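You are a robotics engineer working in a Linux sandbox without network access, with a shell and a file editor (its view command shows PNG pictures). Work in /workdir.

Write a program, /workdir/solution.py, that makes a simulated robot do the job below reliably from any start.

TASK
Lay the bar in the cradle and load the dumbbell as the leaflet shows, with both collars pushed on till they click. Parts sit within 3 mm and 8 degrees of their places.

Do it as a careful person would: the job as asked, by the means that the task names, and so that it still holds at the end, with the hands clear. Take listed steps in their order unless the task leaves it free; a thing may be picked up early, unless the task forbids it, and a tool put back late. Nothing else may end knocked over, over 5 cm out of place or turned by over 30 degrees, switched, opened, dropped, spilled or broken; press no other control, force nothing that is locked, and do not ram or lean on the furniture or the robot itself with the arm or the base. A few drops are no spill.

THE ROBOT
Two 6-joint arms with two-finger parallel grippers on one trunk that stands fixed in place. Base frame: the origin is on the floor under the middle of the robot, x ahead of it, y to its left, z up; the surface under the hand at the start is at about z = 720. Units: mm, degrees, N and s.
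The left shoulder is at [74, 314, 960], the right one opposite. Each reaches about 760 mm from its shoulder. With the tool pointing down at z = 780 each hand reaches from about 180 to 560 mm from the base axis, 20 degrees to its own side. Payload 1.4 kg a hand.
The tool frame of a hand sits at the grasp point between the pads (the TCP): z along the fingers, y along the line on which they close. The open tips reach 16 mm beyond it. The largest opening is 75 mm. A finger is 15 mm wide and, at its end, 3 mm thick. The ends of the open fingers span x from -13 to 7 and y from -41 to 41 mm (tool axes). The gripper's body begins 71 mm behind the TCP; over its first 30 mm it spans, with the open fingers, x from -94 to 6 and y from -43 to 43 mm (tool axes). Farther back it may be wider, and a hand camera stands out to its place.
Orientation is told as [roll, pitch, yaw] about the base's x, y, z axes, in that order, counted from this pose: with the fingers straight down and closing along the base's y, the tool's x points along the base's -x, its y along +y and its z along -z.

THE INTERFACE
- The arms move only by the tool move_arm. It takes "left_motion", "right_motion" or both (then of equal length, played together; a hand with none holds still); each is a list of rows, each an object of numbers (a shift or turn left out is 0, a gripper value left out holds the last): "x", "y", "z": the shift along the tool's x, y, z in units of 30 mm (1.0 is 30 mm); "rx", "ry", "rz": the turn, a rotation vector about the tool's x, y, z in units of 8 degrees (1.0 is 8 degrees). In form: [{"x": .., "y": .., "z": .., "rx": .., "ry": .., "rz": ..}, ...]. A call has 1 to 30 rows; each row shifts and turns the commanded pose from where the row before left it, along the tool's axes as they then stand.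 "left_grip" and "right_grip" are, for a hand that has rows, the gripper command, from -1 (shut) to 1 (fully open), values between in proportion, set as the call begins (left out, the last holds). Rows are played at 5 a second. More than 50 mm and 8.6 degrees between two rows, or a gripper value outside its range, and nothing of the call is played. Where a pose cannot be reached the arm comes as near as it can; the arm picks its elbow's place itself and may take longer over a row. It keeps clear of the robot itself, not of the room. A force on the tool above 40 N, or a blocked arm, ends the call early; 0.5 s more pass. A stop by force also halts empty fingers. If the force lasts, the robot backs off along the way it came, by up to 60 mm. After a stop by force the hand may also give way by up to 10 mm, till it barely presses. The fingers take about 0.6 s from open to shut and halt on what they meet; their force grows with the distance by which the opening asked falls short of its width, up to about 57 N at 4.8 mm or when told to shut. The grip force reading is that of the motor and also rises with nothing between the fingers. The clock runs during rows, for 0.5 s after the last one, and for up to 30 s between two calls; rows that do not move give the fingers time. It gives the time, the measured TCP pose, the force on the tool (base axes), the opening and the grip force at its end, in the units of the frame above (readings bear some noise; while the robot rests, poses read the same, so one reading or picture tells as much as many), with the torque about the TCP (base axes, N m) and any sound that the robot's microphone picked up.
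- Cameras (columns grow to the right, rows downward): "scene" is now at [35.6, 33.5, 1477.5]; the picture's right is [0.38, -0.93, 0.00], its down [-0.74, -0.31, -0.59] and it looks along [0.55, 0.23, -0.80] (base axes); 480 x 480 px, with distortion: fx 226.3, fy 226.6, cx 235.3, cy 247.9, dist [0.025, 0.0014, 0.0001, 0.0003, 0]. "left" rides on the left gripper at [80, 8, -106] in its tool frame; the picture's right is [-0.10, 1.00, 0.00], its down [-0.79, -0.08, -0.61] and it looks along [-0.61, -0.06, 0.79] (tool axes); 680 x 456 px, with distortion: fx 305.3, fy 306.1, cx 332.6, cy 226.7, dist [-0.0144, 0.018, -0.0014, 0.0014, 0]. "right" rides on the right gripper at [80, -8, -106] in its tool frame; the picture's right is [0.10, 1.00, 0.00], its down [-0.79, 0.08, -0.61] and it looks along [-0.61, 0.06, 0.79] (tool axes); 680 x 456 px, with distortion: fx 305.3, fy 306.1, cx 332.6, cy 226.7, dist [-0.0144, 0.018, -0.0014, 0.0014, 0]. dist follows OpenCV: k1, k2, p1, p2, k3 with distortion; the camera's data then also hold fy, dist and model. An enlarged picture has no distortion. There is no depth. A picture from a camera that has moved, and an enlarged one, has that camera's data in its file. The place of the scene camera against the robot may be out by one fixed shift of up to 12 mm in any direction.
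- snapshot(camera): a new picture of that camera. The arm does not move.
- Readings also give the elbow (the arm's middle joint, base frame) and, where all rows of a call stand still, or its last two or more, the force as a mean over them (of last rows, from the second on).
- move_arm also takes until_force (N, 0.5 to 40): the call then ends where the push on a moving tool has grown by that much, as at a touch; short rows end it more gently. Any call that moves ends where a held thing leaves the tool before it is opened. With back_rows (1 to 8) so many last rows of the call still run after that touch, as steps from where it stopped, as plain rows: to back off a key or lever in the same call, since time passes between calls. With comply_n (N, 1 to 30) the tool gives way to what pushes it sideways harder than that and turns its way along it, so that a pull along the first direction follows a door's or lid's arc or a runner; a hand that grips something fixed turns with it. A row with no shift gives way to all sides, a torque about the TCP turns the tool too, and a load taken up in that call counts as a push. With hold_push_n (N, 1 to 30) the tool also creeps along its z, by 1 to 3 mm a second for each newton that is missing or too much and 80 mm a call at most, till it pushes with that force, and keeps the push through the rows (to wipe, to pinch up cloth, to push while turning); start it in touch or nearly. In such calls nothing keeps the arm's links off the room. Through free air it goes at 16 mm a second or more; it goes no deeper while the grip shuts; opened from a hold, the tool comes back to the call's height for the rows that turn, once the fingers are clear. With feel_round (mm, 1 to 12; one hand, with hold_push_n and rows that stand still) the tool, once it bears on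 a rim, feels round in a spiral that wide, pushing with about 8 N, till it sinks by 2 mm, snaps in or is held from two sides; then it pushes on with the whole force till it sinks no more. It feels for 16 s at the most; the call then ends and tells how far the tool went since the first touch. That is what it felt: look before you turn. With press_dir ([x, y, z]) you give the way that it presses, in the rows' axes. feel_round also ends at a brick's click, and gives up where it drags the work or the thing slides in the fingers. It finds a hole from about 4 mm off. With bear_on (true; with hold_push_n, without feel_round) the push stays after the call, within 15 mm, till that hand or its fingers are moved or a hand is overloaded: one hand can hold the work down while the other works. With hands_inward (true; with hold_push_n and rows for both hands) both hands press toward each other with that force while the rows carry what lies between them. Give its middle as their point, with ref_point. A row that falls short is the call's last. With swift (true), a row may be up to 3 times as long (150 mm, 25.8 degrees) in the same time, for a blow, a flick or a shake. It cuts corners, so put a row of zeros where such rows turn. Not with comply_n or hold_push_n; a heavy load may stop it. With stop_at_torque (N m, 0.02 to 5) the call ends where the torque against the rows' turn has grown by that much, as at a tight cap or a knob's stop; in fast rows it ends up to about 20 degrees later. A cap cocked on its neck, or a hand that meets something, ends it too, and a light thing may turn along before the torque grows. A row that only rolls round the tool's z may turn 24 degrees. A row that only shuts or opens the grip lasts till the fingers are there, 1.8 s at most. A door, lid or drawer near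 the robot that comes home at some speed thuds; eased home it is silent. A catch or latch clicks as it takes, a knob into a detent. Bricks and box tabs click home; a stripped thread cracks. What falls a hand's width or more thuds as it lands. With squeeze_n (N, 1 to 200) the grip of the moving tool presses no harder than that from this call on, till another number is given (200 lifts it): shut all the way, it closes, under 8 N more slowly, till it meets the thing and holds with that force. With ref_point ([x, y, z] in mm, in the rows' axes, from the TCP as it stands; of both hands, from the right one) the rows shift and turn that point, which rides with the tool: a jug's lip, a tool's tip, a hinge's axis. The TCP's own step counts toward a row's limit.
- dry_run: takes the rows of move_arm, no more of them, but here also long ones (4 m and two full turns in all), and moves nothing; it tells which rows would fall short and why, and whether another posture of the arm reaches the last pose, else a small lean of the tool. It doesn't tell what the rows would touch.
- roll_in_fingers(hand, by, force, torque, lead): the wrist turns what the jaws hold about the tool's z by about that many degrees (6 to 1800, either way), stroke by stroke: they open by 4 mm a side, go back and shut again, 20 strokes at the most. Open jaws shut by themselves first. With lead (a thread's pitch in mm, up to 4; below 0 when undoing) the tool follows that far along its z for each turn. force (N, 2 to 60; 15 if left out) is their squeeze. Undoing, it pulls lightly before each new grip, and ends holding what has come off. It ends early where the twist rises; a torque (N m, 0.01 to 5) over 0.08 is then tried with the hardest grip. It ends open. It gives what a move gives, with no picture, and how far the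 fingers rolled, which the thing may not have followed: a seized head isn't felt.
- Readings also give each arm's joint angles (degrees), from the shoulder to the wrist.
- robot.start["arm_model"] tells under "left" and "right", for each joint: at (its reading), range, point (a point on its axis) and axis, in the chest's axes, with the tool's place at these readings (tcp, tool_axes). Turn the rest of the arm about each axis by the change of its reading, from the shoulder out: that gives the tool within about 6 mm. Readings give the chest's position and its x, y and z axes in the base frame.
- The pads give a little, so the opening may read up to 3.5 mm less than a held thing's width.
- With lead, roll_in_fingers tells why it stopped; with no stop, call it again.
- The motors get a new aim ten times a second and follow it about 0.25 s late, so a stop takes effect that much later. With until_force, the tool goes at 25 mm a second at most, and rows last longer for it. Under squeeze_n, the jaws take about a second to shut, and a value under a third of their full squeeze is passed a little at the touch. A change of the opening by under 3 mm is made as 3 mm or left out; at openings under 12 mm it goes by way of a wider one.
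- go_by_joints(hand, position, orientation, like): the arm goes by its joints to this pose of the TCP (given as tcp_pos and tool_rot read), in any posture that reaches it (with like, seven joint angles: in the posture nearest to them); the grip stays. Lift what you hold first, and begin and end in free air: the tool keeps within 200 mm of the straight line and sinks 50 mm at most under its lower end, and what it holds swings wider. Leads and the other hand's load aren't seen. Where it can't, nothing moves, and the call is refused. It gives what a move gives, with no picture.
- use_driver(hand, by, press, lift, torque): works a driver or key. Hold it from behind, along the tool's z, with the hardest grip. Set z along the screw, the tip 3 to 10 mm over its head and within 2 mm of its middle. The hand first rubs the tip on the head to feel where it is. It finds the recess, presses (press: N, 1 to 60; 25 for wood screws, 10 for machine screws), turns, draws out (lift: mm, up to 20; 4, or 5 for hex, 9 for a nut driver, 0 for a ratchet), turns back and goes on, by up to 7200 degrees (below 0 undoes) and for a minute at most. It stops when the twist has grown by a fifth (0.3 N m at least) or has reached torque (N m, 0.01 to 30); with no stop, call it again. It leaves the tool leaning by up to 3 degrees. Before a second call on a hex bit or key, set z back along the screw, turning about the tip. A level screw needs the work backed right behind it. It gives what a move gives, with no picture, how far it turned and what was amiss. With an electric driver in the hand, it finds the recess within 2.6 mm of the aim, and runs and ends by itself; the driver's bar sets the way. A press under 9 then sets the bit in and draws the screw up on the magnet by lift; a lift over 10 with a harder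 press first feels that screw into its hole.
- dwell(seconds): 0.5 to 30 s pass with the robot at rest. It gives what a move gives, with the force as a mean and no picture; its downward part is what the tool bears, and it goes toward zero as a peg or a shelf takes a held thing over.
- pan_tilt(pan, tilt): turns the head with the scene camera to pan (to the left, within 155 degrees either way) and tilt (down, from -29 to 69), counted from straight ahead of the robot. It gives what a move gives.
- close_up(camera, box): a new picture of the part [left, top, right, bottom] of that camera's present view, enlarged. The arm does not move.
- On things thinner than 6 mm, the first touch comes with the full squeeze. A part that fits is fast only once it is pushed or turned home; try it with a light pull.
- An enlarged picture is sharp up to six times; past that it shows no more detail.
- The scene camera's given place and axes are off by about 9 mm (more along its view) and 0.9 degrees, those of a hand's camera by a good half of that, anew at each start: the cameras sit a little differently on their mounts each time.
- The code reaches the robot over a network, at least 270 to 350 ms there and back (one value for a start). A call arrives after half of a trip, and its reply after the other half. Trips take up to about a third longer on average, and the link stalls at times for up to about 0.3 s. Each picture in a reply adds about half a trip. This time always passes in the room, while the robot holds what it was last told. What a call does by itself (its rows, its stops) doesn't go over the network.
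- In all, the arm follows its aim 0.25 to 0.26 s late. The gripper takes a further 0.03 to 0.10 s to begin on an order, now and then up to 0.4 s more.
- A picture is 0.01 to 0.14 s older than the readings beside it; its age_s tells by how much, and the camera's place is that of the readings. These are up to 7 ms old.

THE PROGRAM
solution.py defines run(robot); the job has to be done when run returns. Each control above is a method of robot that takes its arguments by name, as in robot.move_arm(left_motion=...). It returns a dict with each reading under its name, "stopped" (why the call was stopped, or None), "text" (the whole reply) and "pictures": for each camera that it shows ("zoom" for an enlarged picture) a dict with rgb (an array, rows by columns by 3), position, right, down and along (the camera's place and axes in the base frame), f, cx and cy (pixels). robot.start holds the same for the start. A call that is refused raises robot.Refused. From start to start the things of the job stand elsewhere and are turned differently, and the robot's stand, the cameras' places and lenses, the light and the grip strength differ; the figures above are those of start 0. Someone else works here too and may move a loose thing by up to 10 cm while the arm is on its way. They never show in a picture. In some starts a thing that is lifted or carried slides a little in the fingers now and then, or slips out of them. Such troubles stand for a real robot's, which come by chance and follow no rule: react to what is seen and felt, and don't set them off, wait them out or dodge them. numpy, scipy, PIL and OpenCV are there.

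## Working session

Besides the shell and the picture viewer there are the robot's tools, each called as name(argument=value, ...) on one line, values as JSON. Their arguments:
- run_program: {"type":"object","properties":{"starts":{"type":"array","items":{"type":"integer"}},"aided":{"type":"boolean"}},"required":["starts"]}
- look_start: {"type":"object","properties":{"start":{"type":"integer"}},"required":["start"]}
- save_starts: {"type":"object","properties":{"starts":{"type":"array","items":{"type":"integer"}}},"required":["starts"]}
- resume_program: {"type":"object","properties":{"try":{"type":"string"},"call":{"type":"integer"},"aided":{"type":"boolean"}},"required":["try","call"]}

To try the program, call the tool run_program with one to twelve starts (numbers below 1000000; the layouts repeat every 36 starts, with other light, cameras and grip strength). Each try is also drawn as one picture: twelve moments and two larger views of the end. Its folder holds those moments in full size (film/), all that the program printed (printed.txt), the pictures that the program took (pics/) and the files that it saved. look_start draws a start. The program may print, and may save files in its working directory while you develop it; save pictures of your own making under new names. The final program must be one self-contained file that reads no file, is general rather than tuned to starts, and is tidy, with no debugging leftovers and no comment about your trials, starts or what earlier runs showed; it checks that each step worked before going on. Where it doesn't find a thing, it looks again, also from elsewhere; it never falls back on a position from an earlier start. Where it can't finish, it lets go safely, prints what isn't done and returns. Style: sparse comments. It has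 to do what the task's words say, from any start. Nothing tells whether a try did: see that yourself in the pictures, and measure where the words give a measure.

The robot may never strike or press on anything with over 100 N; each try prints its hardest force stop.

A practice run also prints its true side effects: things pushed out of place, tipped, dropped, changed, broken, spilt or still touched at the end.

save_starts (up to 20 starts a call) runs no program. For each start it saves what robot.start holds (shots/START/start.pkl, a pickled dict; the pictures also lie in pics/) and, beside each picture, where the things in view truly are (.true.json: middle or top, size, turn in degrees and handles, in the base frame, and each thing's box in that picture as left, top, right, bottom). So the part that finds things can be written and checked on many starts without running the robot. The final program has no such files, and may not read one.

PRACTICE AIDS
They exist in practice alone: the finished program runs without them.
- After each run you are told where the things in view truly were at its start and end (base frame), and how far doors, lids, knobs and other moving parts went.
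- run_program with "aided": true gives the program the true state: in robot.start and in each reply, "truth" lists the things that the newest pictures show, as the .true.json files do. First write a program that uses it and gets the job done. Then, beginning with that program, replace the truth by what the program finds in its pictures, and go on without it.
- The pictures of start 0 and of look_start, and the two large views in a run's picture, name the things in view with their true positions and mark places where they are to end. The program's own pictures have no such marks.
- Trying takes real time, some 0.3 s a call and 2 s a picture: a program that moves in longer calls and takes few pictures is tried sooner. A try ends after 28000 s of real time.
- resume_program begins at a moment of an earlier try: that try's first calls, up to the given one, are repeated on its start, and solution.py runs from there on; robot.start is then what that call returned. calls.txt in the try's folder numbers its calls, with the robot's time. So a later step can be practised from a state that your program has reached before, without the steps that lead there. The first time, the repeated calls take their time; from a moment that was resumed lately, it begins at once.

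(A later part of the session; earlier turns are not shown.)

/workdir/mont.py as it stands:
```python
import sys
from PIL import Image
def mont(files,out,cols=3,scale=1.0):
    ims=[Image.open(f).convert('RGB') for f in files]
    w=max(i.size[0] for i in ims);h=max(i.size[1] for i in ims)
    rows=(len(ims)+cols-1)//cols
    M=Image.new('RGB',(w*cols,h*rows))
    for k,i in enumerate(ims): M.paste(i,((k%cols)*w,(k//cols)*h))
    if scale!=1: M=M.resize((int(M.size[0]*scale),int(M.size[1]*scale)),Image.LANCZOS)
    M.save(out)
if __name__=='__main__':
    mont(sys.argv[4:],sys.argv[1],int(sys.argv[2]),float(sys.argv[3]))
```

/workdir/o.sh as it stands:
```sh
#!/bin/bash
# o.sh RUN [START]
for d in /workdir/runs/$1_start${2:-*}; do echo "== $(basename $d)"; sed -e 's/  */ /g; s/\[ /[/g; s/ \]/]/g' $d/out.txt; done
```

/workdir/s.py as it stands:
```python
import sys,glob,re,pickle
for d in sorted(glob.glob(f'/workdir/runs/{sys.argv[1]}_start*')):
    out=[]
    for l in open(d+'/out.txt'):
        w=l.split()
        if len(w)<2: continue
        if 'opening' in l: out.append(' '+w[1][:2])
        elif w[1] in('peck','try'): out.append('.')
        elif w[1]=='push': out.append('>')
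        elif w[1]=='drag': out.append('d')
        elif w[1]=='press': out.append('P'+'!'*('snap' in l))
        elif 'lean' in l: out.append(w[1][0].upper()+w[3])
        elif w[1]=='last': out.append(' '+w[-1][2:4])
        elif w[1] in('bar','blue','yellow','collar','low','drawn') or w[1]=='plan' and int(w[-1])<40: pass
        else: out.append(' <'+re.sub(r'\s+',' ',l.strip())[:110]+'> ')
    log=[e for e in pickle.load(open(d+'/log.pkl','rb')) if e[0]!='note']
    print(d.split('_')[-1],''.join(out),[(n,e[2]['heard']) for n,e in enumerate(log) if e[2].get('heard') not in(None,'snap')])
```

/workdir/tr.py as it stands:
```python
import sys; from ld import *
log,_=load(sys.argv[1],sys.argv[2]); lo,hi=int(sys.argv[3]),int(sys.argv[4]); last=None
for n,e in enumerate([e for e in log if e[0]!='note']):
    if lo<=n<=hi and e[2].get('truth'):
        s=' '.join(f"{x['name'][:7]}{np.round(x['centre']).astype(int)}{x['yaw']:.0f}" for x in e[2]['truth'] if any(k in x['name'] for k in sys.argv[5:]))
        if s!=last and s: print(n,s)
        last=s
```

run_program(starts=[88,122,138,142,118,109,113,114,117,123,126,127], aided=true)

```text
start 88: the program ran to its end; ended at 698 s after 265 calls; force stops 0; side effects: none; picture: runs/038_start88/film.png
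truly, at the start (base frame, mm): dumbbell bar middle [363.0, 115.0, 741.0], turned -97.0 degrees; blue weight plate middle [387.0, 376.0, 778.0], turned 1.0 degrees; yellow weight plate middle [424.0, -75.0, 767.0], turned 169.0 degrees; blue weight plate middle [387.0, 316.0, 778.0], turned 1.0 degrees; yellow weight plate middle [413.0, -134.0, 767.0], turned 169.0 degrees; red collar middle [388.0, 436.0, 752.0], turned 1.0 degrees; red collar middle [396.0, -192.0, 752.0], turned -11.0 degrees; plate rest middle [410.0, -134.0, 732.0], turned -101.0 degrees; plate rest middle [391.0, 376.0, 735.0], turned -90.0 degrees; orange wound rope middle [402.0, -350.0, 736.0], turned -92.0 degrees; bar rest middle [299.0, 90.0, 737.0], turned -90.0 degrees; white rope tray middle [325.0, -495.0, 745.0], turned -90.0 degrees
truly, at the end (base frame, mm): dumbbell bar middle [469.0, 90.0, 788.0], turned -90.0 degrees; blue weight plate middle [469.0, 163.0, 787.0], turned 0.0 degrees; yellow weight plate middle [469.0, 175.0, 787.0], turned 180.0 degrees; blue weight plate middle [469.0, 16.0, 787.0], turned 0.0 degrees; yellow weight plate middle [469.0, 4.0, 787.0], turned 180.0 degrees; red collar middle [469.0, 192.0, 788.0], turned 0.0 degrees; red collar middle [469.0, -13.0, 788.0], turned 0.0 degrees; white rope tray middle [325.0, -495.0, 745.0], turned -90.0 degrees; blue wound rope middle [285.0, -706.0, 736.0], turned -2.0 degrees; plate rest middle [391.0, 376.0, 735.0], turned -89.0 degrees; orange wound rope middle [402.0, -350.0, 736.0], turned -92.0 degrees; white rope tray middle [520.0, -495.0, 745.0], turned -90.0 degrees

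start 122: the program ran to its end; ended at 771 s after 291 calls; force stops 0; side effects: db rest was pushed out of place; picture: runs/038_start122/film.png
truly, at the start (base frame, mm): dumbbell bar middle [382.0, 12.0, 741.0], turned 71.0 degrees; blue weight plate middle [409.0, 227.0, 778.0], turned 16.0 degrees; yellow weight plate middle [412.0, -154.0, 767.0], turned 177.0 degrees; blue weight plate middle [425.0, 169.0, 778.0], turned 16.0 degrees; yellow weight plate middle [409.0, -214.0, 767.0], turned 177.0 degrees; red collar middle [394.0, 285.0, 752.0], turned 16.0 degrees; red collar middle [401.0, -274.0, 752.0], turned -3.0 degrees; orange wound rope middle [401.0, -400.0, 736.0], turned -92.0 degrees; plate rest middle [406.0, -214.0, 732.0], turned -93.0 degrees; plate rest middle [413.0, 228.0, 735.0], turned -74.0 degrees; white rope tray middle [324.0, -545.0, 745.0], turned -90.0 degrees; white rope tray middle [520.0, -545.0, 745.0], turned -90.0 degrees; bar rest middle [300.0, 40.0, 737.0], turned -90.0 degrees
truly, at the end (base frame, mm): dumbbell bar middle [469.0, 41.0, 788.0], turned 90.0 degrees; blue weight plate middle [469.0, 114.0, 787.0], turned 0.0 degrees; yellow weight plate middle [469.0, 126.0, 787.0], turned -180.0 degrees; blue weight plate middle [469.0, -32.0, 787.0], turned 0.0 degrees; yellow weight plate middle [469.0, -45.0, 787.0], turned 0.0 degrees; red collar middle [469.0, 143.0, 788.0], turned 0.0 degrees; red collar middle [469.0, -62.0, 788.0], turned 0.0 degrees; white rope tray middle [324.0, -545.0, 745.0], turned -90.0 degrees; blue wound rope middle [285.0, -756.0, 736.0], turned -2.0 degrees; orange wound rope middle [401.0, -400.0, 736.0], turned -92.0 degrees; white rope tray middle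 [520.0, -545.0, 745.0], turned -90.0 degrees

start 138: the program ran to its end; ended at 761 s after 295 calls; force stops 0; side effects: none; picture: runs/038_start138/film.png
truly, at the start (base frame, mm): dumbbell bar middle [330.0, 105.0, 741.0], turned 88.0 degrees; blue weight plate middle [493.0, 341.0, 778.0], turned 23.0 degrees; yellow weight plate middle [428.0, -55.0, 767.0], turned 169.0 degrees; blue weight plate middle [517.0, 285.0, 778.0], turned 23.0 degrees; yellow weight plate middle [416.0, -114.0, 767.0], turned 169.0 degrees; red collar middle [472.0, 397.0, 752.0], turned 23.0 degrees; red collar middle [399.0, -172.0, 752.0], turned -11.0 degrees; bar rest middle [399.0, 140.0, 737.0], turned -90.0 degrees; plate rest middle [413.0, -114.0, 732.0], turned -101.0 degrees; orange wound rope middle [502.0, -300.0, 736.0], turned -92.0 degrees; plate rest middle [497.0, 342.0, 735.0], turned -67.0 degrees; white rope tray middle [425.0, -445.0, 745.0], turned -90.0 degrees
truly, at the end (base frame, mm): dumbbell bar middle [569.0, 140.0, 788.0], turned 90.0 degrees; blue weight plate middle [569.0, 213.0, 787.0], turned 0.0 degrees; yellow weight plate middle [569.0, 226.0, 787.0], turned -180.0 degrees; blue weight plate middle [570.0, 67.0, 787.0], turned 0.0 degrees; yellow weight plate middle [570.0, 54.0, 787.0], turned 0.0 degrees; red collar middle [569.0, 243.0, 788.0], turned -180.0 degrees; red collar middle [570.0, 37.0, 788.0], turned 0.0 degrees; blue wound rope middle [385.0, -656.0, 736.0], turned -2.0 degrees; white rope tray middle [425.0, -445.0, 745.0], turned -90.0 degrees

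start 142: the program ran to its end; ended at 843 s after 310 calls; force stops 0; side effects: none; picture: runs/038_start142/film.png
truly, at the start (base frame, mm): dumbbell bar middle [512.0, 214.0, 741.0], turned 82.0 degrees; blue weight plate middle [419.0, 454.0, 778.0], turned -2.0 degrees; yellow weight plate middle [518.0, 67.0, 767.0], turned -178.0 degrees; blue weight plate middle [416.0, 394.0, 778.0], turned -2.0 degrees; yellow weight plate middle [521.0, 7.0, 767.0], turned -178.0 degrees; red collar middle [423.0, 514.0, 752.0], turned -2.0 degrees; red collar middle [518.0, -54.0, 752.0], turned 2.0 degrees; plate rest middle [423.0, 454.0, 735.0], turned -92.0 degrees; plate rest middle [518.0, 6.0, 732.0], turned -88.0 degrees; orange wound rope middle [501.0, -250.0, 736.0], turned -92.0 degrees; bar rest middle [400.0, 190.0, 737.0], turned -90.0 degrees
truly, at the end (base frame, mm): dumbbell bar middle [569.0, 190.0, 788.0], turned 90.0 degrees; blue weight plate middle [569.0, 263.0, 787.0], turned 0.0 degrees; yellow weight plate middle [569.0, 276.0, 787.0], turned 0.0 degrees; blue weight plate middle [569.0, 117.0, 787.0], turned 180.0 degrees; yellow weight plate middle [569.0, 105.0, 787.0], turned 0.0 degrees; red collar middle [569.0, 293.0, 788.0], turned 0.0 degrees; red collar middle [569.0, 87.0, 788.0], turned 0.0 degrees; blue wound rope middle [385.0, -606.0, 736.0], turned -2.0 degrees; plate rest middle [422.0, 456.0, 735.0], turned -92.0 degrees; white rope tray middle [424.0, -395.0, 745.0], turned -90.0 degrees; green wound rope middle [382.0, -797.0, 736.0], turned 177.0 degrees

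start 118: the program ran to its end; ended at 733 s after 279 calls; force stops 0; side effects: none; picture: runs/038_start118/film.png
truly, at the start (base frame, mm): dumbbell bar middle [427.0, 93.0, 741.0], turned -87.0 degrees; blue weight plate middle [371.0, 308.0, 778.0], turned 2.0 degrees; yellow weight plate middle [507.0, -115.0, 767.0], turned 152.0 degrees; blue weight plate middle [373.0, 248.0, 778.0], turned 2.0 degrees; yellow weight plate middle [478.0, -168.0, 767.0], turned 152.0 degrees; red collar middle [371.0, 368.0, 752.0], turned 2.0 degrees; red collar middle [445.0, -218.0, 752.0], turned -28.0 degrees; plate rest middle [375.0, 308.0, 735.0], turned -88.0 degrees; plate rest middle [475.0, -166.0, 732.0], turned -118.0 degrees; orange wound rope middle [451.0, -400.0, 736.0], turned -92.0 degrees; bar rest middle [350.0, 40.0, 737.0], turned -90.0 degrees; white rope tray middle [374.0, -545.0, 745.0], turned -90.0 degrees
truly, at the end (base frame, mm): dumbbell bar middle [519.0, 40.0, 788.0], turned -90.0 degrees; blue weight plate middle [520.0, 113.0, 787.0], turned 0.0 degrees; yellow weight plate middle [519.0, 126.0, 787.0], turned 180.0 degrees; blue weight plate middle [519.0, -33.0, 787.0], turned 0.0 degrees; yellow weight plate middle [519.0, -46.0, 787.0], turned 0.0 degrees; red collar middle [519.0, 143.0, 788.0], turned 0.0 degrees; red collar middle [519.0, -63.0, 788.0], turned 0.0 degrees; white rope tray middle [374.0, -545.0, 745.0], turned -90.0 degrees; blue wound rope middle [335.0, -756.0, 736.0], turned -2.0 degrees; orange wound rope middle [451.0, -400.0, 736.0], turned -92.0 degrees; plate rest middle [375.0, 308.0, 735.0], turned -88.0 degrees

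start 109: the program ran to its end; ended at 648 s after 256 calls; force stops 0; side effects: none; picture: runs/038_start109/film.png
truly, at the start (base frame, mm): dumbbell bar middle [558.0, 248.0, 741.0], turned -173.0 degrees; blue weight plate middle [496.0, 405.0, 778.0], turned 13.0 degrees; yellow weight plate middle [440.0, -9.0, 767.0], turned 155.0 degrees; blue weight plate middle [510.0, 347.0, 778.0], turned 13.0 degrees; yellow weight plate middle [415.0, -63.0, 767.0], turned 155.0 degrees; red collar middle [484.0, 464.0, 752.0], turned 13.0 degrees; red collar middle [385.0, -116.0, 752.0], turned -25.0 degrees; plate rest middle [412.0, -62.0, 732.0], turned -115.0 degrees; orange wound rope middle [501.0, -300.0, 736.0], turned -92.0 degrees; bar rest middle [400.0, 140.0, 737.0], turned -90.0 degrees; plate rest middle [501.0, 406.0, 735.0], turned -77.0 degrees; white rope tray middle [424.0, -445.0, 745.0], turned -90.0 degrees
truly, at the end (base frame, mm): dumbbell bar middle [569.0, 139.0, 788.0], turned 90.0 degrees; blue weight plate middle [569.0, 212.0, 787.0], turned 0.0 degrees; yellow weight plate middle [569.0, 225.0, 787.0], turned 0.0 degrees; blue weight plate middle [569.0, 66.0, 787.0], turned 0.0 degrees; yellow weight plate middle [569.0, 54.0, 787.0], turned 0.0 degrees; red collar middle [569.0, 242.0, 788.0], turned 0.0 degrees; red collar middle [569.0, 37.0, 788.0], turned 0.0 degrees; blue wound rope middle [385.0, -656.0, 736.0], turned -2.0 degrees; white rope tray middle [424.0, -445.0, 745.0], turned -90.0 degrees

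start 113: the program ran to its end; ended at 681 s after 256 calls; force stops 0; side effects: none; picture: runs/038_start113/film.png
truly, at the start (base frame, mm): dumbbell bar middle [351.0, 68.0, 741.0], turned 72.0 degrees; blue weight plate middle [372.0, 270.0, 778.0], turned -39.0 degrees; yellow weight plate middle [319.0, -101.0, 767.0], turned -167.0 degrees; blue weight plate middle [335.0, 223.0, 778.0], turned -39.0 degrees; yellow weight plate middle [332.0, -159.0, 767.0], turned -167.0 degrees; red collar middle [411.0, 316.0, 752.0], turned -39.0 degrees; red collar middle [341.0, -219.0, 752.0], turned 13.0 degrees; plate rest middle [329.0, -160.0, 732.0], turned -77.0 degrees; orange wound rope middle [401.0, -350.0, 736.0], turned -92.0 degrees; plate rest middle [375.0, 267.0, 735.0], turned -129.0 degrees; bar rest middle [296.0, 91.0, 737.0], turned -93.0 degrees; white rope tray middle [324.0, -495.0, 745.0], turned -90.0 degrees; white rope tray middle [520.0, -495.0, 745.0], turned -90.0 degrees; leaflet middle [663.0, 235.0, 853.0], turned -96.0 degrees
truly, at the end (base frame, mm): dumbbell bar middle [469.0, 90.0, 788.0], turned 90.0 degrees; blue weight plate middle [469.0, 163.0, 787.0], turned 0.0 degrees; yellow weight plate middle [469.0, 176.0, 787.0], turned -180.0 degrees; blue weight plate middle [470.0, 17.0, 787.0], turned 0.0 degrees; yellow weight plate middle [470.0, 5.0, 787.0], turned 0.0 degrees; red collar middle [469.0, 193.0, 788.0], turned 0.0 degrees; red collar middle [470.0, -12.0, 788.0], turned 0.0 degrees; white rope tray middle [324.0, -495.0, 745.0], turned -90.0 degrees; blue wound rope middle [285.0, -706.0, 736.0], turned -2.0 degrees; orange wound rope middle [401.0, -350.0, 736.0], turned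 -92.0 degrees; plate rest middle [378.0, 265.0, 735.0], turned -130.0 degrees

start 114: the program ran to its end; ended at 718 s after 270 calls; force stops 0; side effects: db rest was pushed out of place; picture: runs/038_start114/film.png
truly, at the start (base frame, mm): dumbbell bar middle [439.0, 139.0, 749.0], turned 8.0 degrees; blue weight plate middle [452.0, 327.0, 778.0], turned -29.0 degrees; yellow weight plate middle [440.0, -62.0, 767.0], turned -177.0 degrees; blue weight plate middle [423.0, 274.0, 778.0], turned -29.0 degrees; yellow weight plate middle [443.0, -122.0, 767.0], turned -177.0 degrees; red collar middle [483.0, 378.0, 752.0], turned -29.0 degrees; red collar middle [441.0, -182.0, 752.0], turned 3.0 degrees; bar rest middle [349.0, 140.0, 737.0], turned -90.0 degrees; plate rest middle [440.0, -122.0, 732.0], turned -87.0 degrees; orange wound rope middle [452.0, -300.0, 736.0], turned -92.0 degrees; plate rest middle [456.0, 325.0, 735.0], turned -119.0 degrees; white rope tray middle [375.0, -445.0, 745.0], turned -90.0 degrees; leaflet middle [685.0, 172.0, 853.0], turned -91.0 degrees
truly, at the end (base frame, mm): dumbbell bar middle [519.0, 139.0, 788.0], turned -90.0 degrees; blue weight plate middle [519.0, 213.0, 787.0], turned 0.0 degrees; yellow weight plate middle [519.0, 225.0, 787.0], turned -180.0 degrees; blue weight plate middle [520.0, 66.0, 787.0], turned 0.0 degrees; yellow weight plate middle [519.0, 54.0, 787.0], turned -180.0 degrees; red collar middle [519.0, 242.0, 788.0], turned 0.0 degrees; red collar middle [520.0, 37.0, 788.0], turned 0.0 degrees; blue wound rope middle [335.0, -656.0, 736.0], turned -2.0 degrees; white rope tray middle [375.0, -445.0, 745.0], turned -90.0 degrees; green wound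 rope middle [333.0, -847.0, 736.0], turned 177.0 degrees; plate rest middle [455.0, 324.0, 735.0], turned -119.0 degrees

start 117: the program ran to its end; ended at 280 s after 76 calls; force stops 0; side effects: none; picture: runs/038_start117/film.png
truly, at the start (base frame, mm): dumbbell bar middle [434.0, 139.0, 745.0], turned -43.0 degrees; blue weight plate middle [418.0, 362.0, 778.0], turned -8.0 degrees; yellow weight plate middle [423.0, -32.0, 767.0], turned 174.0 degrees; blue weight plate middle [409.0, 303.0, 778.0], turned -8.0 degrees; yellow weight plate middle [416.0, -92.0, 767.0], turned 174.0 degrees; red collar middle [428.0, 421.0, 752.0], turned -8.0 degrees; red collar middle [404.0, -151.0, 752.0], turned -6.0 degrees; bar rest middle [349.0, 90.0, 737.0], turned -90.0 degrees; plate rest middle [413.0, -92.0, 732.0], turned -96.0 degrees; plate rest middle [422.0, 361.0, 735.0], turned -98.0 degrees; orange wound rope middle [452.0, -350.0, 736.0], turned -92.0 degrees; leaflet middle [666.0, 219.0, 853.0], turned -81.0 degrees
truly, at the end (base frame, mm): dumbbell bar middle [468.0, 147.0, 760.0], turned -62.0 degrees; blue weight plate middle [418.0, 362.0, 778.0], turned -8.0 degrees; yellow weight plate middle [423.0, -32.0, 767.0], turned 174.0 degrees; blue weight plate middle [409.0, 303.0, 778.0], turned -8.0 degrees; yellow weight plate middle [416.0, -92.0, 767.0], turned 174.0 degrees; red collar middle [428.0, 421.0, 752.0], turned -8.0 degrees; red collar middle [404.0, -151.0, 752.0], turned -6.0 degrees; white rope tray middle [375.0, -495.0, 745.0], turned -90.0 degrees; blue wound rope middle [335.0, -706.0, 736.0], turned -2.0 degrees; plate rest middle [422.0, 361.0, 735.0], turned -98.0 degrees; orange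 wound rope middle [452.0, -350.0, 736.0], turned -92.0 degrees

start 123: the program ran to its end; ended at 786 s after 301 calls; force stops 0; side effects: none; picture: runs/038_start123/film.png
truly, at the start (base frame, mm): dumbbell bar middle [522.0, 325.0, 741.0], turned -172.0 degrees; blue weight plate middle [472.0, 477.0, 778.0], turned 0.0 degrees; yellow weight plate middle [459.0, -11.0, 767.0], turned 146.0 degrees; blue weight plate middle [472.0, 417.0, 778.0], turned 0.0 degrees; yellow weight plate middle [425.0, -60.0, 767.0], turned 146.0 degrees; red collar middle [475.0, 537.0, 752.0], turned 0.0 degrees; red collar middle [387.0, -107.0, 752.0], turned -34.0 degrees; bar rest middle [399.0, 190.0, 737.0], turned -90.0 degrees; plate rest middle [422.0, -58.0, 732.0], turned -124.0 degrees; orange wound rope middle [502.0, -250.0, 736.0], turned -92.0 degrees; plate rest middle [477.0, 477.0, 735.0], turned -90.0 degrees; white rope tray middle [425.0, -395.0, 745.0], turned -90.0 degrees
truly, at the end (base frame, mm): dumbbell bar middle [569.0, 191.0, 788.0], turned 90.0 degrees; blue weight plate middle [570.0, 264.0, 787.0], turned 0.0 degrees; yellow weight plate middle [570.0, 277.0, 787.0], turned 0.0 degrees; blue weight plate middle [569.0, 118.0, 787.0], turned 0.0 degrees; yellow weight plate middle [569.0, 105.0, 787.0], turned -1.0 degrees; red collar middle [570.0, 294.0, 788.0], turned 0.0 degrees; red collar middle [569.0, 88.0, 788.0], turned 0.0 degrees; blue wound rope middle [385.0, -606.0, 736.0], turned -2.0 degrees; white rope tray middle [425.0, -395.0, 745.0], turned -90.0 degrees; green wound rope middle [383.0, -797.0, 736.0], turned 177.0 degrees; plate rest middle [476.0, 476.0, 735.0], turned -90.0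 degrees

start 126: the program ran to its end; ended at 770 s after 284 calls; force stops 0; side effects: none; picture: runs/038_start126/film.png
truly, at the start (base frame, mm): dumbbell bar middle [405.0, -33.0, 741.0], turned -32.0 degrees; blue weight plate middle [449.0, 276.0, 778.0], turned 21.0 degrees; yellow weight plate middle [330.0, -156.0, 767.0], turned 172.0 degrees; blue weight plate middle [470.0, 220.0, 778.0], turned 21.0 degrees; yellow weight plate middle [322.0, -215.0, 767.0], turned 172.0 degrees; red collar middle [429.0, 333.0, 752.0], turned 21.0 degrees; red collar middle [308.0, -274.0, 752.0], turned -8.0 degrees; plate rest middle [319.0, -214.0, 732.0], turned -98.0 degrees; plate rest middle [453.0, 277.0, 735.0], turned -69.0 degrees; orange wound rope middle [401.0, -400.0, 736.0], turned -92.0 degrees; white rope tray middle [324.0, -545.0, 745.0], turned -90.0 degrees; bar rest middle [300.0, 40.0, 737.0], turned -90.0 degrees
truly, at the end (base frame, mm): dumbbell bar middle [469.0, 40.0, 788.0], turned -90.0 degrees; blue weight plate middle [469.0, 113.0, 787.0], turned 0.0 degrees; yellow weight plate middle [469.0, 125.0, 787.0], turned -180.0 degrees; blue weight plate middle [469.0, -33.0, 787.0], turned 0.0 degrees; yellow weight plate middle [469.0, -46.0, 787.0], turned 0.0 degrees; red collar middle [469.0, 142.0, 788.0], turned 0.0 degrees; red collar middle [469.0, -63.0, 788.0], turned 0.0 degrees; white rope tray middle [324.0, -545.0, 745.0], turned -90.0 degrees; blue wound rope middle [285.0, -756.0, 736.0], turned -2.0 degrees; orange wound rope middle [401.0, -400.0, 736.0], turned -92.0 degrees; white rope tray middle [520.0, -545.0, 745.0], turned -90.0 degrees; plate rest middle [315.0, -213.0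, 732.0], turned -100.0 degrees

start 127: the program ran to its end; ended at 539 s after 198 calls; force stops 0; side effects: db collar0 is still touched; picture: runs/038_start127/film.png
truly, at the start (base frame, mm): dumbbell bar middle [338.0, 64.0, 741.0], turned 45.0 degrees; blue weight plate middle [332.0, 338.0, 778.0], turned -25.0 degrees; yellow weight plate middle [355.0, -79.0, 767.0], turned -160.0 degrees; blue weight plate middle [306.0, 284.0, 778.0], turned -25.0 degrees; yellow weight plate middle [375.0, -136.0, 767.0], turned -160.0 degrees; red collar middle [359.0, 392.0, 752.0], turned -25.0 degrees; red collar middle [390.0, -194.0, 752.0], turned 20.0 degrees; bar rest middle [300.0, 140.0, 737.0], turned -90.0 degrees; plate rest middle [372.0, -137.0, 732.0], turned -70.0 degrees; orange wound rope middle [401.0, -300.0, 736.0], turned -92.0 degrees; plate rest middle [335.0, 337.0, 735.0], turned -115.0 degrees; white rope tray middle [324.0, -445.0, 745.0], turned -90.0 degrees; leaflet middle [650.0, 174.0, 853.0], turned -70.0 degrees
truly, at the end (base frame, mm): dumbbell bar middle [469.0, 139.0, 788.0], turned 90.0 degrees; blue weight plate middle [469.0, 212.0, 787.0], turned 0.0 degrees; yellow weight plate middle [469.0, 225.0, 787.0], turned 0.0 degrees; blue weight plate middle [469.0, 66.0, 787.0], turned 0.0 degrees; yellow weight plate middle [469.0, 54.0, 787.0], turned 0.0 degrees; red collar middle [449.0, 399.0, 818.0], turned -72.0 degrees; red collar middle [390.0, -194.0, 752.0], turned 20.0 degrees; plate rest middle [337.0, 338.0, 735.0], turned -115.0 degrees; leaflet middle [650.0, 174.0, 853.0], turned -70.0 degrees; blue wound rope middle [285.0, -656.0, 736.0], turned -2.0 degrees; bar rest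 middle [300.0, 140.0, 737.0], turned -90.0 degrees; white rope tray middle [324.0, -445.0, 745.0], turned -90.0 degrees; orange wound rope middle [401.0, -300.0, 736.0], turned -92.0 degrees; green wound rope middle [282.0, -847.0, 736.0], turned 177.0 degrees
```

```bash
cd /workdir && sed -i 's/\[:110\]/.replace("the held thing left the tool","SLIP").replace("arm stopped in ","")[:72]/' s.py && python3 s.py 038
```

```text
start109  baL25. blL40.> blL25.> yeL25 <105 DROP yellow plate [-122.2 -126.2 26.3]>  <106 TROUBLE 'test drop')>  <112 spot yellow plate True [-122.8 -127.3 -20.1] [ 0.33 0.94 -0.01] True>  yeL25.>P yeL45.>P coL50..>P! coL25..>P! 86 0 98 95 0 0 98 93 []
start113  baL25. blL35.> blL25.> yeL25.>P yeR30.>P coL25 <174 DROP collar [-65.4 202. 7.2]>  <175 TROUBLE 'test drop')>  <181 spot collar True [-88.9 198.7 -34.1] [0.39 0.5 0.77] False>  coL25..>P! coR24.>P! 77 96 91 0 0 0 0 89 []
start114  baL25. blL35 <50 DROP blue plate [-97.7 100.3 33. ]>  <51 TROUBLE 'test drop')>  <57 spot blue plate True [-135.1 27.6 -59.1] [ 0.02 -0.03 1. ] False>  <57 plan left -1 261>  bl blR40.> blL25 <130 unseen> .> yeL25.>P yeL40.>P coL25.>>>P! coR25.>P! 82 87 94 0 0 92 0 81 []
start117  baL25 <22 DROP bar [-57.3 38. 73. ]>  <23 TROUBLE 'test drop')>  <29 spot bar True [-48.1 58.4 -34.4] [-0.59 0.81 -0.04] False>  <31 spot bar False [ 14.5 -35.9 -43.9] [-0.52 0.85 -0.02] False>  <31 TROUBLE 'the bar is not where it was')>  <37 located bar [ 37.3 -7. -45.7] [-0.77 0.63 0.05] False>  <40 spot bar False [ 37.4 -6.9 -45.8] [-0.77 0.63 0.05] False>  <40 TROUBLE 'the bar is not where it was')>  <46 located bar [ 2.3 22. -47.7] [-0.69 0.72 0.09] False>  <46 plan left 0 54>  <49 spot bar False [-52.6 65.3 -35.2] [-0.59 0.81 0. ] False>  <49 TROUBLE 'the bar is not where it was')>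  <55 located bar [-67.2 104.6 -44.6] [-0.47 0.88 -0.05] False>  <57 spot bar False [-13.8 -7.5 -42.2] [-0.46 0.88 -0.08] False>  <57 TROUBLE 'the bar is not where it was')>  <63 located bar [ 205.6 -355.4 -40.1] [-0.06 -1. 0.01] False>  <70 spot bar False [ 203.9 -400. -43.3] [-0.03 1. 0.01] False>  <70 TROUBLE 'the bar is not where it was')>  <72 The job cannot be finished: the bar is not where it was.>  82 <76 Not done: a blue plate is not seen in its place.>  <76 Not done: a blue plate is not seen in its place.>  <76 Not done: a yellow plate is not seen in its place.>  <76 Not done: a yellow plate is not seen in its place.>  <76 Not done: a collar is not seen in its place.>  <76 Not done: a collar is not seen in its place.>  <76 Not done: a bar is not seen in its place.>  <76 Not done: fewer than two collars were heard to click.>  []
start118  <13 spot bar True [-99.8 6.5 -50.4] [-0.11 -0.99 0.02] False>  baL35.. yeddddddd <66 room 13.919744984198502>  blL45 <77 DROP blue plate [-117.1 136.5 43.2]>  <78 TROUBLE 'test drop')>  <84 spot blue plate True [-117.8 141.8 -18.5] [0.01 1. 0. ] False>  blL45.> blL25.> yeL25..>P yeR35.>P coR25.>P! <242 spot collar True [-147.4 331.2 -34.5] [-0.04 1. 0.01] True>  coL25.>P! 83 97 99 0 0 0 0 87 []
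start122  baL25. bldddddddd <53 room 8.722546583255578>  blL40 <64 DROP blue plate [-51.5 132. 78.6]>  <65 TROUBLE 'test drop')>  <71 spot blue plate True [-124.5 36.2 -63.4] [0.01 0.02 1. ] False>  <71 plan left -1 265>  bl blR25.> blL25.> yeL25..>P yeR25.>P coL26.>P! coR25.>P! 88 97 80 0 96 0 0 82 []
start123  baL25. blL35.> blL25.> yeL25 <108 DROP yellow plate [-107.9 -180. 24.5]>  <109 TROUBLE 'test drop')>  <115 spot yellow plate True [ -64. -141.1 -62.7] [-0.01 0.02 1. ] False>  <115 plan left 1 271>  ye ye yeL25..>P yeL40.>P coL40.>>>P! coL25.>P! 88 98 93 0 0 96 0 90 []
start126  baL25. blL40 <45 DROP blue plate [ -4.8 180.4 48.1]>  <46 TROUBLE 'test drop')>  <52 spot blue plate True [ 3.4 149.3 -8.6] [-0.26 0.66 0.7 ] False>  bl <66 TROUBLE 'the right row 11 (right hand): the arm was blocked; the comm> R25.> blL25.> yeL25.>P yeR25.>P co <197 TROUBLE 'the left row 8 (left hand): SLIP; the commanded pose is now>  <203 spot collar True [-37.4 292.8 -35.9] [-0.37 0.93 0. ] True>  coL26.>P! coR24.>P! 89 96 99 96 0 0 0 90 []
start127  baL20. blL25.> blL25.> yeL25.>P yeL25..>P coL25 <169 DROP collar [-26.1 176.5 30.2]>  <170 TROUBLE 'test drop')>  <176 spot collar True [-19.5 262.2 -57.5] [ 0.01 -0.02 1. ] False>  <176 plan left 1 444>  co <196 TROUBLE 'the left arm cannot bring the collar to its place')>  <198 OverflowError('cannot convert float infinity to integer') [('work', >  []
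start138  baL30. blddddddddddddd <65 room 18.351819606422872>  blL40..> blL25.> yeL25.>P yeL45.>P coL25 <202 DROP collar [-54.9 232.9 21.1]>  <203 TROUBLE 'test drop')>  <209 spot collar True [-32.4 224.1 -36.6] [0.54 0.06 0.84] False>  coL25..>P! coR35.>P! 83 97 95 96 93 0 0 91 []
start142  baL25. yedddddd <55 room -0.5117166176054031>  blL35 <66 DROP blue plate [-121.1 136.9 53.6]>  <67 TROUBLE 'test drop')>  <73 spot blue plate True [-116.5 188.5 -39. ] [ 0.36 -0.29 0.89] False>  <73 plan left -1 287>  bl blR60.>P blL25.> yeL25..>P yeL40.>P coR39..>P! coL25.>P! 83 0 95 0 96 93 0 83 []
start88  baL25. blL35.> blL25.> yeL25.>P yeL35.....>P coR25 <187 DROP collar [ -65.3 -267. 9.5]>  <188 TROUBLE 'test drop')>  <194 spot collar True [ -66.6 -245.7 -36. ] [-0.12 -0.44 0.89] False>  coR25.>P! coL25.>>>P! 84 92 99 91 0 0 0 88 []
```

```bash
cd /workdir && python3 tr.py 038 114 45 130 "bar rest"; python3 tr.py 038 122 60 140 "bar rest"; for s in 118 122 138 142; do grep drag runs/038_start$s/out.txt | sed -e 's/  */ /g; s/\[ /[/g' | awk '{printf "%s:%s,%s ", $3,$8,$9}'; echo; done; ./o.sh 038 88 | grep -A9 "left lean 35" | tail -10;  python3 show.py 038 88 143 166 l | cut -c1-200; cat t27.py; python3 mont.py tmp/m.png 2 1 runs/038_start117/ov_029.jpg runs/038_start117/ov_031.jpg runs/038_start114/ov_057.jpg runs/038_start126/ov_052.jpg
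```

```text
45 bar res[349 140 737]-90
51 bar res[294 115 737]-45
59 bar res[294 115 737]-45
65 bar res[294 115 737]-45
112 bar res[294 115 737]-45
60 bar res[300  40 737]-90
65 bar res[213  43 737]-15
73 bar res[213  43 737]-15
78 bar res[213  43 737]-15
122 bar res[213  43 737]-15
1.0:[-5.,-4.4 1.5:[-7.5,-6.2 2.0:[-7.6,-6.5 2.5:[-11.3,-10.5 3.0:[-11.5,-10.7 3.5:[-11.7,-11. 4.0:[-16.9,-17. 
1.0:[-1.,9.7 1.5:[-1.2,14.6 2.0:[-1.4,14.6 2.5:[-2.1,17.7 3.0:[-2.1,18.3 3.5:[-2.4,23.1 4.0:[-2.4,26.7 4.5:[-2.9,30.2 
1.0:2.6,0.1] 1.5:2.8,0.1] 2.0:3.,0.1] 2.5:2.8,0.2] 3.0:2.9,0.2] 3.5:3.,0.2] 4.0:3.2,0.2] 4.5:3.2,0.2] 5.0:3.4,0.3] 5.5:4.,0.3] 6.0:4.3,0.1] 6.5:4.9,0. 7.0:18.7,-0.1] 
1.0:[-4.9,-11.8 1.5:[-7.6,-19.3 2.0:[-7.6,-19.4 2.5:[-7.6,-19.6 3.0:[-7.8,-20.5 3.5:[-9.3,-26.5 
131 left lean 35 0.4
139 try [0.2 -128.9 0.7] [-1.1 -124.3 2.1]
141 try [-1.1 -124.3 2.1] [-3.2 -122.4 2.3]
147 try [2.4 -127.8 -0.7] [1.2 -124.5 0.9]
149 try [1.2 -124.5 0.9] [2.2 -124.5 1.9]
155 try [-1.7 -128.5 1.7] [-3. -112.8 1.9]
156 push 0.5 [-2.6 -98.9 1.5]
160 yellow plate [0.1 -99.6 -0.8]
165 press left 0.4 [-0.7 -77.3 -0.8] -0.2 
168 plan right -1 4
143 LOOK cra92 blu88 yel90 bar91 | bar[-1.  1.  0.] e[ 0.2 -1.2 -0.5] yel[   5. -127.   -7.] e[-3.6 -0.5  3.3]
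145 LOOK cra92 blu90 yel90 bar93 | bar[-1.  1.  0.] e[ 0.1 -1.1 -0.5] yel[   6. -127.   -4.] e[-4.  -1.   2.8]
147 LOOK cra94 blu92 yel87 bar93 | bar[-1.  1.  0.] e[-0.1 -1.3 -0.5] blu[ -1. -72.  -1.] e[ 0.1 -0.5 -0.9] yel[   4. -125.   -2.] e[-3.2  0.2  2.4]
149 LOOK cra93 blu96 yel89 bar93 | bar[-1.  1.  0.] e[-0.1 -1.4 -0.5] blu[ -1. -72.  -1.] e[ 0.1 -0.5 -0.9] yel[   5. -125.   -1.] e[-3.4  0.2  2.4]
151 LOOK cra90 blu87 blu100 yel93 bar96 | bar[-1.  1.  0.] e[ 0.1 -2.  -0.5] yel[   2. -126.   -4.] e[-3.5 -0.6  2. ]
153 LOOK cra95 blu88 blu100 yel91 bar94 | bar[-1.  1.  0.] e[ 0.  -1.3 -0.5] yel[   1. -128.   -1.] e[-3.1 -0.9  2.2]
155 LOOK cra81 blu92 blu100 yel88 bar92 | bar[-1.  1.  0.] e[ 0.1 -1.1 -0.5] blu[ -1. -72.  -1.] e[ 0.1 -0.4 -1. ] yel[   0. -113.   -1.] e[-3.4  0.   2.4]
160 LOOK cra82 blu71 blu87 yel93 bar89 | bar[-1.  1.  0.] e[-0.2 -0.8 -0.5]
162 LOOK cra86 blu88 blu96 yel87 bar80 | bar[-1.  1.  0.] e[ 0.1 -0.3 -0.5]
from t10 import *
def test(kind,g,tk,hi,*a,verbose=False):
        w=truthworld(12); w.bar.put(w.frame(),S.spread(1,1),w.filter.rows()); w.bar.end=0
        t=w.parts[kind][0]; A,B=w.arms[g],w.arms[tk]; h=S.holds(kind)[hi]
        for x in (A,B): x.q=x.joints_for(S.pose([170, 540 * x.sign, 1000], S.hand_rot(50 * x.sign, 0)))
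        T=S.Planner(w,A).offer(h,*a); c0=S.Planner(w,A).strain(T,T@S.pose(-50*S.EZ))
        if c0==np.inf: return '   -A-   '
        A.q=A.joints_for(T); A.opening=h.width
        t.put(T@S.pose(h.at,S.about(S.EX,90*h.along[2])),S.spread(1,1),w.filter.rows()); t.pass_to(A,S.spread(1,1)); A.held=t
        P=S.Planner(w,B); c,hb,R=P.grasp(t)
        if not hb: return '   -B-   '
        G=hb.hand(t.centre,t.axis,R)
        if verbose: print(kind.colour,g,hi,np.degrees(A.q).round(),T[:3,2],'|',round(c,1),hb.at,np.degrees(B.joints_for(G)).round(),R[:,2],round(P.clearance(G,30,[t])),len(P.route(G@S.pose(-80*S.EZ))))
        return f'{c0:2.0f}+{c:2.0f}/{P.clearance(G,30,[t]):2.0f} '
if __name__=='__main__':
  for mid in ((350,0,890),(400,0,890),(450,0,890),(500,0,890)):
    for hi in (3,0): print(mid,hi,*[test(S.YELLOW,'left','right',hi,mid,ax) for ax in ((0,1,-1),(.5,1,-1),(1,1,-1),(0,.5,-1),(-.3,1,-1),(0,2,-1),(1,0,.5),(1,0,1))])
```

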